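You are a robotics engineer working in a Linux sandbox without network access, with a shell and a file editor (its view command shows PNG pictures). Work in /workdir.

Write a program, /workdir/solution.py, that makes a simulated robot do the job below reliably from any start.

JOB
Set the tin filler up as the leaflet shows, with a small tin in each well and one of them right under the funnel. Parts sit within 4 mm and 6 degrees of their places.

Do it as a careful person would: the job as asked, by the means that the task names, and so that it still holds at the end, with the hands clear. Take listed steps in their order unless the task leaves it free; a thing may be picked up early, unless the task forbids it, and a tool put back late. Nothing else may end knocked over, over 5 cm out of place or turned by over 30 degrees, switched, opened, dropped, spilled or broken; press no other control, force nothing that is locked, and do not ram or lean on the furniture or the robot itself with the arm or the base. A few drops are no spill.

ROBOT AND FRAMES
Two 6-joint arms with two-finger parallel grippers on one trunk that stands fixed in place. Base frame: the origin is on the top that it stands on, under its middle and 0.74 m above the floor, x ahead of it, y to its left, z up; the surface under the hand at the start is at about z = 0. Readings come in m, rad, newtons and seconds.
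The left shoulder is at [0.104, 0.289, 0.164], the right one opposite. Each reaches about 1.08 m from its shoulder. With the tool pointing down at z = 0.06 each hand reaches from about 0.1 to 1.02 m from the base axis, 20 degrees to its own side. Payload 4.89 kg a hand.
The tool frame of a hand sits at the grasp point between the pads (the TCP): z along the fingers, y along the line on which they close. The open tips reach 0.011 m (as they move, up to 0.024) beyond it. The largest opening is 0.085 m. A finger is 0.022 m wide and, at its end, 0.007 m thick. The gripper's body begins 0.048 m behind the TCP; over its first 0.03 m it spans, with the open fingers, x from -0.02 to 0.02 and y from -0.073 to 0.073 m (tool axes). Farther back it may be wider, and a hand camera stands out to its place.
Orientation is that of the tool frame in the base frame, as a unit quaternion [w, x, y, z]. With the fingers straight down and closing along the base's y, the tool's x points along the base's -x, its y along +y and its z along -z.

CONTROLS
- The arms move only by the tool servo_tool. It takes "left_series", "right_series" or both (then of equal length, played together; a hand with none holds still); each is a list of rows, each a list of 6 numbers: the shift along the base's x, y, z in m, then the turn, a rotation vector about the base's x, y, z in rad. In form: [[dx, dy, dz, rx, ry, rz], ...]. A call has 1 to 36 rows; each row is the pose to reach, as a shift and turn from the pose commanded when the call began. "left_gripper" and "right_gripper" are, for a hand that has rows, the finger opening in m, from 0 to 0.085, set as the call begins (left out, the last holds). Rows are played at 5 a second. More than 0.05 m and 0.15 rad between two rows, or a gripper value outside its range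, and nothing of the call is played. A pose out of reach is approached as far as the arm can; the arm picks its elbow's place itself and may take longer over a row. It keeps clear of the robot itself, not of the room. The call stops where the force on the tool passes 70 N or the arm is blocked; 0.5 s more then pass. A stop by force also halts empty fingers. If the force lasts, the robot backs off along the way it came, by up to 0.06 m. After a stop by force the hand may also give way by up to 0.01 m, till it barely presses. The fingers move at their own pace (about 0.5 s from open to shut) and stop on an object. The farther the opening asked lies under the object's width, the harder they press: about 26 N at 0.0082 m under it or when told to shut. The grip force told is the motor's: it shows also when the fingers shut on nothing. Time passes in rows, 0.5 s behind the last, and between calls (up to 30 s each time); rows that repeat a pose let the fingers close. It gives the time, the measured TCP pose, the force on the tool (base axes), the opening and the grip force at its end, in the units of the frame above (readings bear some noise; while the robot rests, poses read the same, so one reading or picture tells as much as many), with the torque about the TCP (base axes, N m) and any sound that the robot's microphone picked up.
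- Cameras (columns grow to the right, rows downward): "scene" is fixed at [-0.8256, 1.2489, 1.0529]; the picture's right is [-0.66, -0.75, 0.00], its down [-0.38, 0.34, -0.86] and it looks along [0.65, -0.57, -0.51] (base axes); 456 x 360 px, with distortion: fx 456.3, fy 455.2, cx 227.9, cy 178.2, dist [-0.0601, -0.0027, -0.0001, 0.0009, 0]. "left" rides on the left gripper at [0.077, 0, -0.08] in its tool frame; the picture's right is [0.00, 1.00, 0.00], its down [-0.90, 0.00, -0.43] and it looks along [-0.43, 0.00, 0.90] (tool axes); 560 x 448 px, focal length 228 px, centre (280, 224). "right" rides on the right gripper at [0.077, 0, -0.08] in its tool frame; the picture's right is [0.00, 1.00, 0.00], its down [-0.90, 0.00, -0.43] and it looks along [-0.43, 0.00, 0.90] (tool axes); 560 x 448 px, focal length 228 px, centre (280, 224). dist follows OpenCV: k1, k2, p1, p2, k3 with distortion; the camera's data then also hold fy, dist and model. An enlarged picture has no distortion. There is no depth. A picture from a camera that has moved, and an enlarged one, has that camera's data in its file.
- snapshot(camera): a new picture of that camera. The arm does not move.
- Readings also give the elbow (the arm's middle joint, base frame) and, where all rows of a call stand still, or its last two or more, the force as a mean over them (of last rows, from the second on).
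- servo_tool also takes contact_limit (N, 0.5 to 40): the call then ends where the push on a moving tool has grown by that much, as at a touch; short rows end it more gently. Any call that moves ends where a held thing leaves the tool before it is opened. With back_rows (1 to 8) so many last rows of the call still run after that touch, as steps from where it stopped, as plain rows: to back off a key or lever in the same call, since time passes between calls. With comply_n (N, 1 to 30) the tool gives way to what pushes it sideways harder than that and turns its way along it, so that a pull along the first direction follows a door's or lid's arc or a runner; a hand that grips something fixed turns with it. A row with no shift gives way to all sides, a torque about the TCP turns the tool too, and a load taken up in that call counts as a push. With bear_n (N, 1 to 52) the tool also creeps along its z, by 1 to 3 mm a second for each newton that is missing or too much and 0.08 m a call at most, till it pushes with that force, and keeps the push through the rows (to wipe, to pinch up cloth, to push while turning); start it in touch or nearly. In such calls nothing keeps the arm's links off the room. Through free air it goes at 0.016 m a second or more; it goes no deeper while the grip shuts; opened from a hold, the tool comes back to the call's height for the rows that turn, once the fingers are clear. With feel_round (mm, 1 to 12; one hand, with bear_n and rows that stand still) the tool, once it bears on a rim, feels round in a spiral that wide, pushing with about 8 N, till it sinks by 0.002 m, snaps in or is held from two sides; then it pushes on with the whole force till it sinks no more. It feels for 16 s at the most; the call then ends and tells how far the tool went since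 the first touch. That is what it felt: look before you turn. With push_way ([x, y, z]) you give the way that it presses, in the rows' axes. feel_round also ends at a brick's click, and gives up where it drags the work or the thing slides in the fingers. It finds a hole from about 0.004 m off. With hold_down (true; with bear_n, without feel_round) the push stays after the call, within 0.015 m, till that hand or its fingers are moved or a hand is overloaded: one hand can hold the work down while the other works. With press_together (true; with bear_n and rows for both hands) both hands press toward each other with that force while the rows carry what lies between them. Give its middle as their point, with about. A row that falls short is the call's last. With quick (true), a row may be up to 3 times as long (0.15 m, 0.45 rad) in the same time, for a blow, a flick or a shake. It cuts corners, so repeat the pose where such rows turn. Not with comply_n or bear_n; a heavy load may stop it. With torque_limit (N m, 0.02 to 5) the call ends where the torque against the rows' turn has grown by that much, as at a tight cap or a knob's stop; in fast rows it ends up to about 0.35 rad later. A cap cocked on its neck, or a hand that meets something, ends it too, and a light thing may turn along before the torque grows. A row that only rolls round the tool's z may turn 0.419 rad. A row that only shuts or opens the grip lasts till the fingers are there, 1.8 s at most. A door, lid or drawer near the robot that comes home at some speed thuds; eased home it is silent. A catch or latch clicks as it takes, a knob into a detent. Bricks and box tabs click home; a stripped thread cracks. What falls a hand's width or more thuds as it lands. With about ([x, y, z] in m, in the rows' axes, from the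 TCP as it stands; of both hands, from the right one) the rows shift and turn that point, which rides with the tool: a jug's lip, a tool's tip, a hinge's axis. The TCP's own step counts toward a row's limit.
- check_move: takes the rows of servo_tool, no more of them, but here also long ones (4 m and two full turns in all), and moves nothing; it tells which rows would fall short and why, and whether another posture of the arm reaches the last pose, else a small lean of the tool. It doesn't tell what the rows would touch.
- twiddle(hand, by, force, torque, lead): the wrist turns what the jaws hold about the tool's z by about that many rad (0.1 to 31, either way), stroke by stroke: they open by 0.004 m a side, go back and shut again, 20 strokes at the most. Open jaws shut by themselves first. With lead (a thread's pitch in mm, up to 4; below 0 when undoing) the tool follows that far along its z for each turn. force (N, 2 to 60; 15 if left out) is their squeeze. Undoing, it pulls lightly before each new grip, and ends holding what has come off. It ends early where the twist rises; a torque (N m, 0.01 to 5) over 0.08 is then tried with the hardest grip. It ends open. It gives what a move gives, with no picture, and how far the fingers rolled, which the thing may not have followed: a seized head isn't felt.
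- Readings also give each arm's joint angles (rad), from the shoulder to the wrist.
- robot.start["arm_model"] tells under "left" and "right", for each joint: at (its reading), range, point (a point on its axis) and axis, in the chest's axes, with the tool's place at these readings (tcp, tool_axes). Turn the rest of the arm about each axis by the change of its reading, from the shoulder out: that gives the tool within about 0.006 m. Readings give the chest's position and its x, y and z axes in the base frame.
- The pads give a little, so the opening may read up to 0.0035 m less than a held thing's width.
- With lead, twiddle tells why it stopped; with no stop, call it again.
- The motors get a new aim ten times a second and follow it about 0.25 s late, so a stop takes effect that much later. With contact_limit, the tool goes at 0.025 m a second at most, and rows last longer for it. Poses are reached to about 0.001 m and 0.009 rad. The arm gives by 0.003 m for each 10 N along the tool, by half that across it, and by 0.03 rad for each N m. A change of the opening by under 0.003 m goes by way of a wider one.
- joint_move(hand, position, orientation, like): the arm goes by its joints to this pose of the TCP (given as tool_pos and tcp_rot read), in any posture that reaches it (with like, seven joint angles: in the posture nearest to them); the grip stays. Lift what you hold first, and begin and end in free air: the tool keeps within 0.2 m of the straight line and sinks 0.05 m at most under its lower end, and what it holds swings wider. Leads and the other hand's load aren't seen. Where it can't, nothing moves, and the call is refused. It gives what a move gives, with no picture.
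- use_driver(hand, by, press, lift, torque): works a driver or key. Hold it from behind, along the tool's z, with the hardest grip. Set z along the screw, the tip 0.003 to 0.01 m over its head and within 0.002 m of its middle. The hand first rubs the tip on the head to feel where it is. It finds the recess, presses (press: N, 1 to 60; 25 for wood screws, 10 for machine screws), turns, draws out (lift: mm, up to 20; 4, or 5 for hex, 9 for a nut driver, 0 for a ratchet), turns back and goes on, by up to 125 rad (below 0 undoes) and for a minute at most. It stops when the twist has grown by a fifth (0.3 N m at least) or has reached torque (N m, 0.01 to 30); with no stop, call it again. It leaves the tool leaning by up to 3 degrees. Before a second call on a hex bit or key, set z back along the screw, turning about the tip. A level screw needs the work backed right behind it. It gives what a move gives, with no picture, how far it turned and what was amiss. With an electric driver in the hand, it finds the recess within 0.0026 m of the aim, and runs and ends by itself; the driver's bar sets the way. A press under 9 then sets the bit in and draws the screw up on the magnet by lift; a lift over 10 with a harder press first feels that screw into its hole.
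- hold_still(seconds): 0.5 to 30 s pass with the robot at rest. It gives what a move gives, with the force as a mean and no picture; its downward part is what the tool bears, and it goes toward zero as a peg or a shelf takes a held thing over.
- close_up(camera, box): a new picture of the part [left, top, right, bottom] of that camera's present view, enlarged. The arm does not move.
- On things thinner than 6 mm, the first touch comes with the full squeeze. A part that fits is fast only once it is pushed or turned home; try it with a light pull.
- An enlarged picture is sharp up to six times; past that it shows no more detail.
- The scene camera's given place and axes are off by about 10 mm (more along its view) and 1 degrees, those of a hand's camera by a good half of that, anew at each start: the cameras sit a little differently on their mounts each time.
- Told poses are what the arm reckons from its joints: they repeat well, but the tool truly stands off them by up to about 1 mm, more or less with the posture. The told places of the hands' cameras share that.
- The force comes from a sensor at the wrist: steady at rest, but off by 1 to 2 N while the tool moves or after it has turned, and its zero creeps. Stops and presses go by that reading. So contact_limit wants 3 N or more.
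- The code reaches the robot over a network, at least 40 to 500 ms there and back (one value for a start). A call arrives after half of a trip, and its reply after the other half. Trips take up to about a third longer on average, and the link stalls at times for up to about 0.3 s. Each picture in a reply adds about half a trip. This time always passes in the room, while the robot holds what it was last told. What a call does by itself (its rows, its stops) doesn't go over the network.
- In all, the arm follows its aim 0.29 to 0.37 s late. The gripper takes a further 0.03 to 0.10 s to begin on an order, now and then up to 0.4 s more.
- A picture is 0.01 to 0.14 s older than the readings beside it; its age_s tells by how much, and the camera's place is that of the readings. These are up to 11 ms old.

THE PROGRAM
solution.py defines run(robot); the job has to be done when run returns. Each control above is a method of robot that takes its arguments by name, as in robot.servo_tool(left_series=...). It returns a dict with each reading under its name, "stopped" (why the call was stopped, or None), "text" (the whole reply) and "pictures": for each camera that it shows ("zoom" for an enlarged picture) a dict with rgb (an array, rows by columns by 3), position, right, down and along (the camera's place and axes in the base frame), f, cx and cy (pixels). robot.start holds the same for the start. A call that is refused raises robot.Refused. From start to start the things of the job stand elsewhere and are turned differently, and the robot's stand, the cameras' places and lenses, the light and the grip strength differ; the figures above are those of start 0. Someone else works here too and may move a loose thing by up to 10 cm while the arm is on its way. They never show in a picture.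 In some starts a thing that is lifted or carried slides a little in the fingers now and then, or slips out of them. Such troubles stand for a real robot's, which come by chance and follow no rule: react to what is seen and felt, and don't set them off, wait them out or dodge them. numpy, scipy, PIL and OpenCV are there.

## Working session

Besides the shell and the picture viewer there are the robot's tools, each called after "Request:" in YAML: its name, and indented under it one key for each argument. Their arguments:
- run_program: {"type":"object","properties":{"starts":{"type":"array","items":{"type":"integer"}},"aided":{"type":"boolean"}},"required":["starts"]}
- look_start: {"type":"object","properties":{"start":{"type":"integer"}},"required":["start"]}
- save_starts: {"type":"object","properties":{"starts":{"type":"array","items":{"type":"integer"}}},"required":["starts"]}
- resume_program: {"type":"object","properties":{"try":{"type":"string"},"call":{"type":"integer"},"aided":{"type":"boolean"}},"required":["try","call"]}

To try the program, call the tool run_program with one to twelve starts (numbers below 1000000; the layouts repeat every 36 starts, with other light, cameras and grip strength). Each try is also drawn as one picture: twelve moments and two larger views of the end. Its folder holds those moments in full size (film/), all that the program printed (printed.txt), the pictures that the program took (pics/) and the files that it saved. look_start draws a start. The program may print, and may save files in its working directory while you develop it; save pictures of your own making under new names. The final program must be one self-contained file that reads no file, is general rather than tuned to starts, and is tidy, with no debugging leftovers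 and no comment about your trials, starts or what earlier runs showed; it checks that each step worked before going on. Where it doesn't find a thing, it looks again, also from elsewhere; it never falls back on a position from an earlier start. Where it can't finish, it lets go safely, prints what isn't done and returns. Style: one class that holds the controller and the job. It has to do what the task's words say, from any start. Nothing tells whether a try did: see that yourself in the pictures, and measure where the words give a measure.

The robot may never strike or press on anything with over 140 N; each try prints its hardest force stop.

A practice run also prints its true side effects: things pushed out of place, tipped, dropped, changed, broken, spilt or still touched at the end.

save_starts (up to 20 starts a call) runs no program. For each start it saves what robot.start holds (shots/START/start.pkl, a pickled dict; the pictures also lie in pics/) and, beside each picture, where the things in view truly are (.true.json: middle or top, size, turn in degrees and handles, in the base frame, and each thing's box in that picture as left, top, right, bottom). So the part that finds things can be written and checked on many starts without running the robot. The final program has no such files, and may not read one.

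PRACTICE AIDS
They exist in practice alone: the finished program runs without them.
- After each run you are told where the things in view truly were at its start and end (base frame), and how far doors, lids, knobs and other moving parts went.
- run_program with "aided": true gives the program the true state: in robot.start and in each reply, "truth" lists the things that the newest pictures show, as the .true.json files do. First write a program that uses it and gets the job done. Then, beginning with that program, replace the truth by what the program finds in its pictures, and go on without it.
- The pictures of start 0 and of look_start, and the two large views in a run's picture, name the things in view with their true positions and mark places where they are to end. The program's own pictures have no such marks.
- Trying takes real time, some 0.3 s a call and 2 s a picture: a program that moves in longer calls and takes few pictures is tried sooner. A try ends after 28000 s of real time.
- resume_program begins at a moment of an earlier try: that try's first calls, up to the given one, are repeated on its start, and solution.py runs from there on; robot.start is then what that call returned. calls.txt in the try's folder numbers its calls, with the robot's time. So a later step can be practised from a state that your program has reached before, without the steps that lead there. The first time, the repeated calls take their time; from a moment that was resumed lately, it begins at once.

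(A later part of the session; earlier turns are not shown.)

```bash
cd /workdir && wc -l src/*.py && cat src/a_arm.py src/b_shape.py src/c_parts.py
```

```text
  193 src/a_arm.py
   81 src/b_shape.py
   32 src/c_parts.py
  184 src/d_vision.py
  162 src/e_search.py
  224 src/f_control.py
  876 total
"""Sets up the tin filler: turntable, three tins, two posts, bridge, funnel, plunger."""
import itertools
from types import SimpleNamespace as Record

import cv2
import numpy as np
from scipy.spatial import cKDTree
from scipy.spatial.transform import Rotation

# ---------------------------------------------------------------- poses (4 x 4 matrices)

HANDS = ("left", "right")
OTHER = {"left": "right", "right": "left"}
EX, EY, UP = np.eye(3)


def unit(v):
    return v / np.maximum(np.linalg.norm(v, axis=-1, keepdims=True), 1e-12)


def turn(rotvec):
    return Rotation.from_rotvec(rotvec).as_matrix()


def pose(place=(0, 0, 0), axes=np.eye(3)):
    out = np.eye(4)
    out[:3, :3], out[:3, 3] = axes, place
    return out


def inverse(frame):
    return pose(-frame[:3, :3].T @ frame[:3, 3], frame[:3, :3].T)


def apply(frame, points):
    return np.asarray(points, float) @ frame[:3, :3].T + frame[:3, 3]


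def shifted(frame, by):
    return pose(frame[:3, 3] + by, frame[:3, :3])


def difference(start, goal):
    """The shift and the rotation vector, in base axes, that take one pose to another."""
    spin = Rotation.from_matrix(goal[:3, :3] @ start[:3, :3].T).as_rotvec()
    return np.r_[goal[:3, 3] - start[:3, 3], spin]


def stepped(frame, step):
    return pose(frame[:3, 3] + step[:3], turn(step[3:]) @ frame[:3, :3])


def swing(a, b):
    """The shortest rotation that takes direction a to direction b."""
    axis = np.cross(a, b)
    if np.linalg.norm(axis) < 1e-9:
        axis = np.cross(a, EY if abs(a[1]) < 0.9 else EX) * 1e-9
    return turn(unit(axis) * np.arctan2(np.linalg.norm(axis), np.dot(a, b)))


def heading(angle):
    return np.array([np.cos(angle), np.sin(angle), 0.0])


def tilt_of(frame):
    return np.arccos(np.clip(frame[2, 2], -1, 1))


def yaw_of(frame):
    return np.arctan2(frame[1, 0], frame[0, 0])


def tool_down(yaw=0.0, pitch=0.0):
    """Tool axes: fingers down, the camera facing along yaw, the fingers pitched towards there."""
    return turn(UP * yaw) @ turn(-EY * pitch) @ np.diag([-1.0, 1.0, -1.0])


def straight(start, goal, stride=0.04, angle=0.12):
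    """Evenly spaced poses from start (left out) to goal."""
    step = difference(start, goal)
    count = int(max(np.linalg.norm(step[:3]) / stride, np.linalg.norm(step[3:]) / angle)) + 1
    return [stepped(start, step * (i + 1) / count) for i in range(count)]


# ---------------------------------------------------------------- the arms

ARM_FOOT = np.array([0.06, -0.42, 0.164])  # the right arm; the left one is its mirror image
UPPER_ARM, FOREARM, WRIST_SIDE, WRIST_LINK, HAND_LENGTH = 0.425, 0.392, 0.134, 0.1, 0.242
JOINT_LOW = np.array([-1.3, -1.3, 0.3, -1.0, 0.4, -2.95])
JOINT_HIGH = np.array([1.9, 1.8, 2.78, 4.6, 2.74, 2.95])
CAMERA_MOUNT = pose([0.077, 0, -0.08], np.array([[0, -0.9034, -0.4288], [1, 0, 0], [0, -0.4288, 0.9034]]))


def mirrored(hand, frames):
    flip = np.array([1.0, -1.0 if hand == "left" else 1.0, 1.0, 1.0])
    return frames * flip[:, None] * flip


def arm_chain(hand, joints):
    """For rows of joint angles: the tool poses, and the links as (start, end, radius)."""
    q = np.atleast_2d(joints).T[:, :, None]
    ahead, side = np.cos(q[0]) * EX + np.sin(q[0]) * EY, np.cos(q[0]) * EY - np.sin(q[0]) * EX

    def leaning(angle):
        return np.sin(angle) * ahead + np.cos(angle) * UP

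    foot = ARM_FOOT + 0 * ahead
    elbow = foot + UPPER_ARM * leaning(q[1])
    wrist = elbow + FOREARM * leaning(q[1] + q[2])
    out, top = leaning(q[1] + q[2] - q[3] + np.pi / 2), leaning(q[1] + q[2] - q[3])
    knuckle = wrist + WRIST_SIDE * side
    centre = knuckle + WRIST_LINK * out
    z = np.cos(q[4]) * side - np.sin(q[4]) * top
    x = -np.cos(q[5]) * out - np.sin(q[5]) * np.cross(z, out)
    tools = np.tile(np.eye(4), (len(z), 1, 1))
    tools[:, :3] = np.stack([x, np.cross(z, x), z, centre + HAND_LENGTH * z], axis=2)
    links = [(foot - 0.15 * UP, foot - 0.12 * UP, 0.077), (foot - 0.08 * UP, foot + 0.025 * UP, 0.062),
             (foot + 0.04 * side, foot + 0.158 * side, 0.061),
             (foot + 0.138 * side, elbow + 0.138 * side, 0.052),
             (elbow + 0.02 * side, elbow + 0.155 * side, 0.06),
             (elbow + 0.007 * side, wrist + 0.007 * side, 0.042),
             (wrist - 0.015 * side, knuckle, 0.042), (knuckle - 0.02 * out, centre, 0.042),
             (centre - 0.02 * z, centre + 0.085 * z, 0.044)]
    flip = np.array([1.0, -1.0 if hand == "left" else 1.0, 1.0])
    return mirrored(hand, tools), [(a * flip, b * flip, radius) for a, b, radius in links]


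def arm_joints(hand, tools):
    """Elbow-up joint angles for tool poses; NaN where a pose is out of the arm's range."""
    tools = mirrored(hand, np.reshape(tools, (-1, 4, 4)))
    x, z = tools[:, :3, 0], tools[:, :3, 2]
    centre = tools[:, :3, 3] - HAND_LENGTH * z - ARM_FOOT
    with np.errstate(invalid="ignore", divide="ignore"):
        pan = np.arctan2(centre[:, 1], centre[:, 0]) - np.arcsin(WRIST_SIDE / np.hypot(*centre.T[:2]))
        ahead = np.stack([np.cos(pan), np.sin(pan), 0 * pan], 1)
        side = np.cross(UP, ahead)
        across = (z * side).sum(1)
        top = unit(across[:, None] * side - z)
        out = np.cross(side, top)
        roll = np.arctan2(-(x * np.cross(z, out)).sum(1), -(x * out).sum(1))
        wrist = centre - WRIST_LINK * out
        far, high = (wrist * ahead).sum(1), wrist[:, 2]
        bend = np.arccos((far ** 2 + high ** 2 - UPPER_ARM ** 2 - FOREARM ** 2) / (2 * UPPER_ARM * FOREARM))
        lift = np.arctan2(far, high) - np.arctan2(FOREARM * np.sin(bend), UPPER_ARM + FOREARM * np.cos(bend))
        pitch = lift + bend - np.arctan2((top * ahead).sum(1), top[:, 2])
        joints = np.stack([pan, lift, bend, pitch, np.arccos(across), roll], 1)
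        joints[~((joints >= JOINT_LOW) & (joints <= JOINT_HIGH)).all(1)] = np.nan
    return joints


def finger_tip(width):
    """How far the finger tips stand beyond the TCP at this opening."""
    return np.sqrt(0.0575 ** 2 - (width / 2 - 0.0057) ** 2) - 0.033


def hand_balls(width):
    """Balls (x, y, z, radius) in the tool frame that cover the gripper and its camera."""
    tip, half = finger_tip(width), width / 2
    crank = 0.67 - 0.8 * width / 0.085
    outer = (0.0306 + 0.0318 * np.cos(crank), 0.0318 * np.sin(crank) - 0.083)
    bars = [((half + 0.004, tip - 0.004), (half + 0.005, tip - 0.034), 6, (-0.007, 0, 0.007), 0.0045),
            ((half + 0.007, tip - 0.013), (half + 0.01, tip - 0.034), 4, (-0.005, 0.005), 0.005),
            ((half + 0.0085, tip - 0.042), (half + 0.0255, tip - 0.05), 3, (-0.007, 0.007), 0.008),
            ((half + 0.0075, tip - 0.0445), (0.0132, -0.077), 6, (-0.013, 0, 0.013), 0.007),
            ((half + 0.0235, tip - 0.053), outer, 5, (-0.004, 0.004), 0.009),
            ((0.033, -0.083), outer, 3, (0,), 0.012)]
    balls = [(x, sign * y, z, radius) for a, b, count, xs, radius in bars
             for y, z in np.linspace(a, b, count) for x in xs for sign in (-1, 1)]
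    balls += [(0, 0, -0.1, 0.039), (0, 0, -0.125, 0.041), (0.053, 0, -0.114, 0.018)]
    balls += [(-0.047, y, z, 0.017) for y in (-0.012, 0.012) for z in (-0.089, -0.108)]
    balls += [(0.081 + 0.9 * a, b, -0.096 + 0.43 * a, 0.018) for a in (-0.008, 0.008) for b in (-0.01, 0.01)]
    return np.array(balls)


def arm_balls(hand, joints, carried):
    """Centres (rows, balls, 3), radii and link numbers of balls that cover an arm and its hand."""
    tools, links = arm_chain(hand, joints)
    centres, radii, owners = [], [], []
    for number, (a, b, radius) in enumerate(links):
        count = int(np.linalg.norm(b[0] - a[0]) / (0.6 * radius)) + 2
        centres.append(np.linspace(a, b, count, axis=1))
        radii += [radius] * count
        owners += [number] * count
    centres.append(np.einsum("nij,bj->nbi", tools[:, :3, :3], carried[:, :3]) + tools[:, None, :3, 3])
    return np.concatenate(centres, 1), np.r_[radii, carried[:, 3]], np.r_[owners, [len(links)] * len(carried)]


def link_gap(centres, radii, link):
    """The least distance, for each row, between balls and a link."""
    a, b = (np.reshape(end, (-1, 1, 3)) for end in link[:2])
    share = np.clip(((centres - a) * (b - a)).sum(2) / ((b - a) ** 2).sum(2), 0, 1)
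    return (np.linalg.norm(centres - a - share[..., None] * (b - a), axis=2) - radii).min(1) - link[2]


# ---------------------------------------------------------------- shapes and their outlines


def shape(lathes=(), boxes=(), spacing=2.0):
    """A rigid shape from turned solids (x, y, profile of r and z) and boxes (low, high), all in mm."""
    points, tangents, cones, skin = [], [], [], []
    for x, y, profile in lathes:
        for r, z in profile:
            if r > 0:
                rim = np.array([heading(a) for a in np.linspace(0, 2 * np.pi, int(6.3 * r / spacing) + 8)[1:]])
                points.append([x, y, z] + r * rim)
                tangents.append(np.cross(UP, rim))
        for a, b in zip(profile, profile[1:]):
            cones.append((x, y, *a, *b))
            for r, z in np.linspace(a, b, int(np.hypot(*np.subtract(a, b)) / 4) + 2):
                skin.append([[x, y, z] + r * heading(t) for t in np.linspace(0, 2 * np.pi, int(1.6 * r) + 2)[1:]])
    for low, high in boxes:
        ticks = [np.linspace(a, b, int((b - a) / 5) + 2) for a, b in zip(low, high)]
        grid = np.array(list(itertools.product(*ticks)))
        skin.append(grid[((grid == low) | (grid == high)).any(1)])
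        corners = np.array(list(itertools.product(*zip(low, high))), float)
        for a, b in itertools.combinations(corners, 2):
            if (a != b).sum() == 1:
                points.append(np.linspace(a, b, int(np.linalg.norm(b - a) / spacing) + 2)[1:-1])
                tangents.append(np.tile(unit(b - a), (len(points[-1]), 1)))
    skin = np.concatenate(skin) / 1000
    skin = skin[np.unique(np.round(skin / 0.002), axis=0, return_index=True)[1]]
    middle = (skin.min(0) + skin.max(0)) / 2 * (1 if boxes else UP)
    return Record(points=np.concatenate(points) / 1000, tangents=np.concatenate(tangents), skin=skin,
                  cones=np.reshape(cones, (-1, 6)) / 1000, boxes=np.reshape(boxes, (-1, 2, 3)) / 1000,
                  spacing=spacing / 1000, middle=middle, radius=np.linalg.norm(skin - middle, axis=1).max(),
                  round=len(lathes) == 1 and not boxes, sketches=None)


def blocked(form, points, eye, skip=0.0007):
    """Which points the shape hides from the eye (all in the shape's frame)."""
    rays = unit(eye - points)
    hit = np.zeros(len(points), bool)
    with np.errstate(invalid="ignore", divide="ignore"):
        if len(form.cones):
            x, y, r0, z0, r1, z1 = form.cones.T
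            px, py, pz = points[:, :1] - x, points[:, 1:2] - y, points[:, 2:] - z0
            dx, dy, dz = rays.T[:, :, None]
            flat = z0 == z1
            far = -pz / dz
            radius = np.hypot(px + far * dx, py + far * dy)
            hit |= (flat & (far > skip) & ((radius - r0) * (radius - r1) < 0)).any(1)
            slope = (r1 - r0) / np.where(flat, np.nan, z1 - z0)
            here, grow = r0 - 2e-5 + slope * pz, slope * dz
            a, b = dx ** 2 + dy ** 2 - grow ** 2, px * dx + py * dy - here * grow
            root = np.sqrt(b ** 2 - a * (px ** 2 + py ** 2 - here ** 2))
            for far in ((-b + root) / a, (-b - root) / a):
                share = (pz + far * dz) / (z1 - z0)
                hit |= ((far > skip) & (share > 0) & (share < 1)).any(1)
        for low, high in form.boxes:
            a, b = (low - points) / rays, (high - points) / rays
            enter, leave = np.fmin(a, b).max(1), np.fmax(a, b).min(1)
            hit |= (leave > skip) & (leave > enter)
    return hit


def outline(form, eye):
    """Points and tangents of the edges and contours that the eye sees (in the shape's frame)."""
    points, tangents = [form.points], [form.tangents]
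    for x, y, r0, z0, r1, z1 in form.cones:
        if z1 - z0 > 0.002:
            away = max(np.hypot(eye[0] - x, eye[1] - y), 1e-9)
            cosine = (r0 + (r1 - r0) * (eye[2] - z0) / (z1 - z0)) / away
            if abs(cosine) < 1:
                count = int(np.hypot(r1 - r0, z1 - z0) / form.spacing) + 1
                share = (np.arange(count)[:, None] + 0.5) / count
                for sign in (-1, 1):
                    out = heading(np.arctan2(eye[1] - y, eye[0] - x) + sign * np.arccos(cosine))
                    along = (r1 - r0) * out + (z1 - z0) * UP
                    points.append([x, y, z0] + r0 * out + share * along)
                    tangents.append(np.tile(unit(along), (count, 1)))
    points, tangents = np.concatenate(points), np.concatenate(tangents)
    seen = ~blocked(form, points, eye)
    return points[seen], tangents[seen]


# ---------------------------------------------------------------- the kit, in mm

SOCKET = [(13.3, 12), (13.3, 36), (10.3, 36), (8.3, 33.3), (8.3, 12)]
WELL = [(31, 4), (31, 12), (28.8, 12), (27, 9.5), (27, 4)]
EYELET = [(5.6, 0), (14.3, 0), (14.3, 12), (7.6, 12), (5.6, 9.6), (5.6, 0)]
TRAY = [((-120, -150, 0), (120, 150, 5)), ((-120, -150, 5), (120, -146, 11.5)), ((-120, 146, 5), (120, 150, 11.5)),
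        ((-120, -150, 5), (-116, 150, 11.5)), ((116, -150, 5), (120, 150, 11.5))]
TRAY_TUBES = [(x, y, [(outer, 5), (outer, top), (inner, top), (inner, 5)]) for x, y, outer, inner, top in
              [(50, 90, 33, 28, 65), (50, -15, 30, 25.5, 89.5), (75, -110, 13, 9.8, 27), (15, -110, 13, 9.8, 27)]]
FORMS = {
    "base": shape([(-105, 50, SOCKET), (105, 50, SOCKET), (0, 0, [(5, 12), (5, 29.5), (3, 33), (0, 33)])],
                  [((-130, -92, 0), (130, 128, 12))]),
    "plate": shape(boxes=[((-130, -110, 0), (130, 110, 12))], spacing=3),
    "turntable": shape([(0, 0, [(0, 0), (85, 0), (85, 4), (12, 4), (12, 44), (10, 46), (0, 46)])]
                       + [(*50 * heading(a)[:2], WELL) for a in np.radians([90, 210, 330])], spacing=3),
    "tin": shape([(0, 0, [(0, 0), (26, 0), (26, 20), (25, 20), (25, 2.5), (23.5, 1), (0, 1)])]),
    "post": shape([(0, 0, [(0, 0), (6, 0), (8, 3), (8, 84), (5, 84), (5, 97.5), (3, 101), (0, 101)])], spacing=1),
    "bridge": shape([(0, 0, [(28.7, 0), (38.9, 0), (38.9, 12), (31.5, 12), (28.7, 9), (28.7, 0)]),
                     (105, 0, EYELET), (-105, 0, EYELET)],
                    [((37, -11, 0), (96, 11, 12)), ((-96, -11, 0), (-37, 11, 12))]),
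    "funnel": shape([(0, 0, [(0, 0), (5, 0), (5, 18), (28, 58), (33, 58), (33, 62), (28, 62), (28, 105),
                             (26.3, 105), (25, 58), (0, 15)])]),
    "plunger": shape([(0, 0, [(0, 0), (1, 0), (3, 4), (3, 75), (22.4, 75), (24.5, 78), (24.5, 83), (28.8, 83),
                              (28.8, 86.3), (26.5, 88), (3, 88), (3, 96.5), (11, 96.5), (12, 98), (12, 112),
                              (8.6, 115), (0, 115)])], spacing=1.5),
    "grey tray": shape(TRAY_TUBES, TRAY + [((-98, y - 4, 5), (-42, y + 4, 17)) for y in (-58, 58)], spacing=4),
    "black tray": shape(boxes=TRAY, spacing=4),
    "leaflet": shape(boxes=[((0, -210, -2), (297, 210, 0))], spacing=4),
}
LEAFLET_SLOPE = turn(-EY * np.radians(62.5))
```

```bash
cd /workdir && cat src/d_vision.py src/e_search.py
```

```text
# ---------------------------------------------------------------- pictures and fitting

FOCAL, PICTURE = 227.6, np.array([560, 448])


def make_view(hand, picture, mount_fix, robot_balls):
    """A picture with its camera, its tones (brightness, red-green, yellow-blue) and its edge tensor."""
    told = pose(picture["position"], Rotation.from_matrix(
        np.column_stack([picture["right"], picture["down"], picture["along"]])).as_matrix())
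    rgb = np.asarray(picture["rgb"])
    red, green, blue = cv2.split(np.log(cv2.GaussianBlur(rgb.astype(np.float32), (0, 0), 0.9) + 20))
    tone = cv2.merge([(red + green + blue) / 3, red - green, (red + green) / 2 - blue])
    gx, gy = (cv2.Scharr(tone * np.float32([1, 1.5, 1.5]), -1, *way) / 32 for way in ((1, 0), (0, 1)))
    tensor = cv2.merge([(gx * gx).sum(2), (gx * gy).sum(2), (gy * gy).sum(2)])
    grain = np.sqrt(np.percentile(tensor[::3, ::3, 0] + tensor[::3, ::3, 2], 40))
    view = Record(hand=hand, told=told, f=picture["f"], centre=np.array([picture["cx"], picture["cy"]]) - 0.5,
                  rgb=rgb, tone=tone, tensor=tensor, grain=grain, robot_balls=robot_balls, ridges=None)
    mount_view(view, mount_fix)
    return view


def mount_view(view, mount_fix):
    """Sets a view's camera, and for each pixel the depth up to which the robot leaves it in sight."""
    view.camera = view.told @ mount_fix
    view.sight = np.full(view.tone.shape[:2], 9, np.float32)
    centres, radii = apply(inverse(view.camera), view.robot_balls[:, :3]), view.robot_balls[:, 3] * 1.05 + 0.001
    ring = np.array([heading(a) for a in np.linspace(0, 2 * np.pi, 14)[1:]])
    for index in np.argsort(-centres[:, 2]):
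        centre, radius = centres[index], radii[index]
        away = np.linalg.norm(centre)
        if centre[2] > 0.02 and away > 1.2 * radius:
            rim = centre + ring @ swing(UP, centre / away).T * radius / np.sqrt(1 - (radius / away) ** 2)
            rim = rim[:, :2] / np.maximum(rim[:, 2:], 0.01) * view.f + view.centre
            cv2.fillConvexPoly(view.sight, rim.round().astype(np.int32), max(centre[2] - radius, 0))
    view.sight[:3] = view.sight[-3:] = view.sight[:, :3] = view.sight[:, -3:] = 0


def project(view, points):
    """Pixels and depths of points."""
    local = (points - view.camera[:3, 3]) @ view.camera[:3, :3]
    depth = np.maximum(local[..., 2], 1e-3)
    return local[..., :2] / depth[..., None] * view.f + view.centre, depth


def lookup(image, pixels):
    """The values of the nearest pixels; those of the border for what lies outside."""
    columns = np.clip(pixels[..., 0] + 0.5, 0, image.shape[1] - 1).astype(int)
    return image[np.clip(pixels[..., 1] + 0.5, 0, image.shape[0] - 1).astype(int), columns]


def in_sight(view, points):
    pixels, depth = project(view, points)
    return lookup(view.sight, pixels) > depth


def edge_weight(view, strength):
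    """0 for the picture's grain, towards 1 for a clear edge."""
    excess = np.maximum(strength - 1.5 * view.grain, 0) ** 2
    return excess / (excess + (0.004 + 1.5 * view.grain) ** 2)


def edge_matches(view, form, frame, reach, others=(), most=500):
    """For each visible outline point: the picture's edges across it, as offsets in m and weights."""
    if not in_sight(view, apply(frame, form.skin[::7])).any():
        return None
    eye = view.camera[:3, 3]
    local, tangents = outline(form, apply(inverse(frame), eye))
    points, tangents = apply(frame, local), tangents @ frame[:3, :3].T
    keep = np.flatnonzero(in_sight(view, points))
    keep = keep[np.linalg.norm(np.cross(tangents[keep], unit(points[keep] - eye)), axis=1) > 0.3]
    thinning = len(keep) // most + 1
    keep = keep[::thinning]
    for other_form, other_frame in others:
        offset = apply(other_frame, other_form.middle) - eye
        near = keep[np.linalg.norm(np.cross(offset, unit(points[keep] - eye)), axis=1) < other_form.radius]
        if len(near):
            back = inverse(other_frame)
            keep = np.setdiff1d(keep, near[blocked(other_form, apply(back, points[near]), apply(back, eye), 0.003)])
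    if len(keep) < 8:
        return None
    points, tangents = points[keep], tangents[keep]
    pixels, depth = project(view, points)
    along = unit(project(view, points + 1e-4 * tangents)[0] - pixels)
    across = along[:, ::-1] * [1, -1]
    normals = unit(np.cross(tangents, points - eye))
    scale = ((project(view, points + 1e-4 * normals)[0] - pixels) * across).sum(1) / 1e-4
    span = int(min(reach * np.median(np.abs(scale)) + 3, 60))
    line = (pixels[:, None] + np.arange(-span, span + 1)[:, None] * across[:, None]).astype(np.float32)
    xx, xy, yy = cv2.split(cv2.remap(view.tensor, line, None, cv2.INTER_LINEAR))
    nx, ny = across.T[:, :, None]
    power = np.maximum(xx * nx * nx + 2 * xy * nx * ny + yy * ny * ny, 0)
    strength = np.sqrt(power)
    weight = edge_weight(view, strength) * (power / (xx + yy + 1e-12)) ** 6 * (lookup(view.sight, line) > depth[:, None])
    before, at, after = strength[:, :-2], strength[:, 1:-1], strength[:, 2:]
    weight = weight[:, 1:-1] * ((at > before) & (at >= after))
    offset = np.arange(1 - span, span) + np.clip((after - before) / np.maximum(4 * at - 2 * before - 2 * after, 1e-9), -1, 1)
    best = np.argsort(-weight * (1 - 0.5 * np.abs(offset) / span), axis=1)[:, :5]
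    return Record(points=points, local=local[keep], normals=normals, pixel=1 / np.abs(scale), pixels=pixels,
                  offsets=np.take_along_axis(offset, best, 1) / scale[:, None],
                  weights=np.take_along_axis(weight, best, 1), share=len(keep) * thinning / len(local))


def solve_matches(matches, slopes, pull, reach, starts=1):
    """The step, in units of its prior spread, that lays the most outline points on edges."""
    offsets, weights, pixel = (np.concatenate([getattr(m, key) for m in matches]).astype(np.float32)
                               for key in ("offsets", "weights", "pixel"))
    count = slopes.shape[1]
    squares = (slopes[:, :, None] * slopes[:, None]).reshape(len(slopes), -1)
    spread = np.linalg.cholesky(np.linalg.inv(slopes.T @ slopes / (len(slopes) * (0.25 * reach) ** 2) + np.eye(count)))
    steps = np.random.default_rng(0).normal(size=(starts, count)) @ spread.T
    steps[0] = 0
    finest = np.hypot(0.00025, 0.5 * pixel)
    for width in np.geomspace(reach * (0.4 if starts == 1 else 0.2), 0.0001, 14):
        sigma = np.hypot(width, finest).astype(np.float32)
        miss = (offsets - (steps @ slopes.T).astype(np.float32)[:, :, None]) / sigma[:, None]
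        likely = weights * np.exp(-0.5 * np.minimum(miss * miss, 60))
        total = likely.sum(2)
        scale = 0.2 / ((total + 0.3) * sigma ** 2)
        normal = ((total * scale) @ squares).reshape(-1, count, count) + np.eye(count)
        steps = np.linalg.solve(normal, (((likely * offsets).sum(2) * scale) @ slopes - pull)[..., None])[..., 0]
    return steps[np.argmax(likely.max(2).sum(1) - ((steps + pull) ** 2).sum(1))]


def agreement(match, aside=0.0):
    """For each outline point, how well it lies on an edge (0 to 1)."""
    sigma = np.hypot(0.0005, 0.7 * match.pixel)
    return (match.weights * np.exp(-0.5 * ((match.offsets - aside) / sigma[:, None]) ** 2)).max(1)


def freedom(shift, spin, axes=np.eye(3)):
    """The spreads of a pose along and about three axes, as columns of steps."""
    spreads = np.r_[np.ones(3) * shift, np.ones(3) * spin]
    return (np.kron(np.eye(2), axes) * spreads)[:, spreads > 0]


def fit(views, form, frame, free, reaches, others=(), pivot=None):
    """Lays a shape's outline on the edges in the views. Gives its pose and how well it agrees."""
    gone = np.zeros(free.shape[1])
    pivot = form.middle if pivot is None else apply(inverse(frame), pivot)
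    most = max(150, 1500 // max(len(views), 1))
    for reach in (*reaches, None):
        found = [edge_matches(view, form, frame, reach or 0.003, others, most) for view in views]
        matches = [match for match in found if match]
        if not matches:
            return Record(pose=frame, score=0.0, share=0.0, matches=found)
        if reach is None:
            return Record(pose=frame, score=np.concatenate([agreement(m) for m in matches]).mean(),
                          share=sum(m.share for m in matches), matches=found)
        about = apply(frame, pivot)
        slopes = np.concatenate([np.c_[m.normals, np.cross(m.points - about, m.normals)] for m in matches]) @ free
        step = solve_matches(matches, slopes, gone, reach, 16 if reach > 0.002 else 1)
        gone += step
        frame = shifted(pose((free @ step)[:3], turn((free @ step)[3:])) @ shifted(frame, -about), about)


def fit_mounts(views, things, fixes, reaches):
    """Fits how the cameras sit on the hands, together with the poses of things that lie flat."""
    mount, flat = freedom([0.004, 0.004, 0.01], 0.008), freedom([0.01, 0.01, 0], [0, 0, 0.05])
    for reach in reaches:
        matches, slopes = [], []
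        for view, (number, thing) in itertools.product(views, enumerate(things)):
            others = [(other.form, other.pose) for other in things if other is not thing]
            match = edge_matches(view, thing.form, thing.pose, reach, others, 300)
            if match:
                rows = np.zeros((len(match.points), 12 + 3 * len(things)))
                local, normals = apply(inverse(view.camera), match.points), match.normals @ view.camera[:3, :3]
                first = 6 * HANDS.index(view.hand)
                rows[:, first:first + 6] = -np.c_[normals, np.cross(local, normals)] @ mount
                rows[:, 12 + 3 * number:15 + 3 * number] = np.c_[
                    match.normals, np.cross(match.points - thing.pose[:3, 3], match.normals)] @ flat
                matches.append(match)
                slopes.append(rows)
        if not matches:
            return
        pull = np.concatenate([difference(np.eye(4), fixes[hand]) / mount.diagonal() for hand in HANDS])
        step = solve_matches(matches, np.concatenate(slopes), np.r_[pull, np.zeros(3 * len(things))], reach)
        for number, hand in enumerate(HANDS):
            fixes[hand] = fixes[hand] @ stepped(np.eye(4), mount @ step[6 * number:6 * number + 6])
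        for number, thing in enumerate(things):
            thing.pose = stepped(thing.pose, flat @ step[12 + 3 * number:15 + 3 * number])
        for view in views:
            view.camera = view.told @ fixes[view.hand]


# ---------------------------------------------------------------- searching

BINS = 12
FLAT = freedom([0.01, 0.01, 0], [0, 0, 0.08])
TABLE = (np.array([-0.04, -0.52]), np.array([0.68, 0.62]))
# How each thing may rest: tilts, step and period of its turn (degrees), heights under it, search step (m).
RESTING = {
    "plate": ([0], 6, 180, [0], 0.014), "base": ([0], 5, 360, [0], 0.01), "leaflet": ([-62.5], 4, 20, [-0.001], 0.01),
    "grey tray": ([0], 5, 360, [0], 0.01), "black tray": ([0], 5, 180, [0], 0.01),
    "turntable": ([0], 10, 120, [0.006], 0.007), "bridge": ([0, -8, 8], 5, 180, [0.008], 0.008),
    "tin": ([0], 360, 360, [0.003], 0.004), "post": ([0], 360, 360, [0.004], 0.003),
    "funnel": ([0, 64, 76, 95], 15, 360, [0.003], 0.007), "plunger": ([0, 73, 90, 123], 12, 360, [0.003], 0.006),
}


def sketches(form, count=64):
    """A few outline points and tangents: of a round shape from each angle to its axis, else from above."""
    if form.sketches is None:
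        form.sketches = []
        for angle in np.radians(np.arange(0, 181, 6)) if form.round else [0.02]:
            points, tangents = outline(form, form.middle + 0.45 * np.array([np.sin(angle), 0, np.cos(angle)]))
            form.sketches.append(np.c_[points, tangents][np.linspace(0, len(points) - 1, count).astype(int)])
        form.sketches = np.array(form.sketches, np.float32)
    return form.sketches


def ridges(view):
    """The crests of a view's edges: pixels, weights and direction bins."""
    if view.ridges is None:
        xx, xy, yy = cv2.split(view.tensor)
        strength = np.sqrt(xx + yy)
        rows, columns = np.nonzero((edge_weight(view, strength) > 0.25) & (view.sight > 1))
        angle = np.arctan2(2 * xy[rows, columns], (xx - yy)[rows, columns]) / 2
        pixels, across, crest = np.c_[columns, rows], np.c_[np.cos(angle), np.sin(angle)], strength[rows, columns]
        keep = (crest >= lookup(strength, pixels + across)) & (crest > lookup(strength, pixels - across))
        view.ridges = pixels[keep], edge_weight(view, crest[keep]), (angle[keep] / np.pi + 0.5) * BINS
    return view.ridges


def coloured(view, kind):
    """The pixels that may belong to this kind of thing, judged by their colour."""
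    redness, yellowness = view.tone[..., 1], view.tone[..., 2]
    if kind == "bridge":
        return redness > 0.55
    if kind == "turntable":
        return redness < -0.1
    return (np.abs(redness) < 0.4) & (yellowness < 0.8)


def explained(view, things):
    """The pixels on the outlines of things that are already known."""
    mask = np.zeros(view.sight.shape, np.uint8)
    for thing in things:
        if in_sight(view, apply(thing.pose, thing.form.skin[::7])).any():
            points, tangents = outline(thing.form, apply(inverse(thing.pose), view.camera[:3, 3]))
            keep = in_sight(view, apply(thing.pose, points))
            ends = [project(view, apply(thing.pose, (points + side * thing.form.spacing * tangents)[keep]))[0]
                    for side in (-0.5, 0.5)]
            strokes = np.stack(ends, 1).round().astype(np.int32)
            cv2.polylines(mask, strokes, False, 1, 3)
    return mask > 0


def evidence_map(view, allowed, tolerance):
    """At half size and for each direction: how much the view speaks for an outline passing there."""
    pixels, weights, directions = (part[lookup(allowed, ridges(view)[0])] for part in ridges(view))
    height, width = (np.array(view.sight.shape) + 1) // 2
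    size = 2 * int(tolerance / 2 + 0.3) + 1
    layers = np.zeros((BINS, height, width), np.float32)
    for number, layer in enumerate(layers):
        off = np.abs((directions - number + BINS / 2) % BINS - BINS / 2)
        near = off < 1.6
        np.maximum.at(layer, (pixels[near, 1] // 2, pixels[near, 0] // 2), weights[near] * np.minimum(1.8 - off[near], 1))
        layer[:] = cv2.blur(cv2.dilate(layer, cv2.getStructuringElement(cv2.MORPH_ELLIPSE, (size, size))), (3, 3))
    layers -= 0.2 + 0.8 * cv2.blur(layers.mean(0), (9, 9))
    return (layers * 100 * (view.sight[::2, ::2] > 1)).astype(np.int8)


def resting_poses(kind, tilts, heights):
    """Poses of a thing that rests with its middle above the origin."""
    form, (_, step, period, _, _) = FORMS[kind], RESTING[kind]
    poses = []
    for tilt, height in itertools.product(tilts, heights):
        leaning = turn(EY * np.radians(tilt))
        lift = height - (form.skin @ leaning[2]).min()
        for yaw in [0] if form.round and tilt % 180 == 0 else np.arange(0, period, min(step, 15)) - period // 2:
            axes = turn(UP * np.radians(yaw)) @ leaning
            poses.append(pose(np.r_[-(axes @ form.middle)[:2], lift], axes))
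    return np.array(poses)


def rough_search(views, masks, kind, poses, region, count):
    """The most likely poses of a thing, from a grid of places and the given orientations."""
    form, step, pad = FORMS[kind], RESTING[kind][4], 100
    cells = np.array(list(itertools.product(*(np.arange(a + 3 * step, b + 3 * step, 6 * step) for a, b in zip(*region)), [0])))
    within = np.array(list(itertools.product(*[(np.arange(6) - 2.5) * step] * 2, [0])))
    middles = poses[:, :3, :3] @ form.middle + poses[:, :3, 3]
    votes = np.zeros((len(poses), len(cells), len(within)), np.int32)
    for view, mask in zip(views, masks):
        pixels, depth = project(view, cells + middles.mean(0))
        rim = 0.5 * form.radius / 0.4 * view.f
        seen = np.flatnonzero((np.abs(pixels - PICTURE / 2) < PICTURE / 2 + min(rim, pad)).all(1) & (depth > 0.1))
        if not len(seen):
            continue
        allowed = (cv2.dilate(coloured(view, kind).astype(np.uint8), np.ones((7, 7))) > 0) & ~mask
        layers = np.pad(evidence_map(view, allowed, 0.7 * step * view.f / np.median(depth[seen])), ((0,), (pad,), (pad,)))
        strides = np.array([1, layers.shape[2]])
        for number, (frame, middle) in enumerate(zip(poses, middles)):
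            axes, sketch = np.broadcast_to(frame[:3, :3], (len(seen), 3, 3)), sketches(form)
            if form.round:
                toward = unit(view.camera[:3, 3] - cells[seen] - middle)
                sideways = unit(np.cross(frame[:3, 2], toward))
                axes = np.stack([np.cross(sideways, frame[:3, 2]), sideways, axes[:, :, 2]], 2)
                sketch = sketch[np.round(np.degrees(np.arccos(toward @ frame[:3, 2])) / 6).astype(int)]
            centres = (cells[seen] + middle)[:, None]
            points = centres + (sketch[..., :3] - form.middle) @ axes.transpose(0, 2, 1)
            spots = project(view, points)[0]
            along = project(view, points + 0.001 * sketch[..., 3:] @ axes.transpose(0, 2, 1))[0] - spots
            bins = np.round(np.arctan2(along[..., 1], along[..., 0]) / np.pi * BINS).astype(int) % BINS
            offsets = np.round((spots - project(view, centres)[0]) / 2).astype(int) @ strides + bins * layers[0].size
            places = (np.round(project(view, centres + within)[0] / 2 - 0.25).astype(int) + pad) @ strides
            votes[number, seen] += layers.take(offsets[:, :, None] + places[:, None], mode="clip").sum(1, dtype=np.int16)
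    order = np.argsort(-votes.max(2), axis=None)[:60 * count]
    found = []
    for number, cell in zip(*np.unravel_index(order, votes.shape[:2])):
        frame = shifted(poses[number], cells[cell] + within[votes[number, cell].argmax()])
        axis = 2 if form.round else 0
        if all(np.linalg.norm(apply(frame, form.middle) - apply(other, form.middle)) > 0.02
               or frame[:3, axis] @ other[:3, axis] < 0.8 for other in found):
            found.append(frame)
        if len(found) == count:
            break
    return found


def support(views, masks, kind, result):
    """How clearly a fitted outline lies on edges of the right colour that nothing else explains."""
    gain, weight = 0.0, 0.0
    for view, mask, match in zip(views, masks, result.matches):
        if match:
            fitting = cv2.dilate(coloured(view, kind).astype(np.uint8), np.ones((7, 7)))
            counts = np.where(lookup(mask, match.pixels), 0.2, 1.0)
            chance = (agreement(match, -0.003) + agreement(match, 0.003)) / 2
            excess = (agreement(match) - 0.5 * chance) * lookup(fitting, match.pixels) * counts ** 2
            gain, weight = gain + excess.mean() * match.share, weight + counts.mean() * match.share
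    return gain / (weight + 0.4)


def search(views, kind, known, region=TABLE, tilts=None, heights=None, count=6):
    """Fitted candidates for a kind of thing, the best supported first."""
    form = FORMS[kind]
    masks = [explained(view, known) for view in views]
    poses = resting_poses(kind, tilts or RESTING[kind][0], heights or RESTING[kind][3])
    others = [(thing.form, thing.pose) for thing in known]
    free = FLAT if form.radius > 0.15 else freedom([0.008, 0.008, 0.004], 0.12)
    found = []
    for frame in rough_search(views, masks, kind, poses, region, count):
        result = fit(views, form, frame, free, (1.2 * RESTING[kind][4], 0.003, 0.0015), others)
        found.append(Record(kind=kind, form=form, pose=result.pose, support=support(views, masks, kind, result)))
    return sorted(found, key=lambda thing: -thing.support)
```

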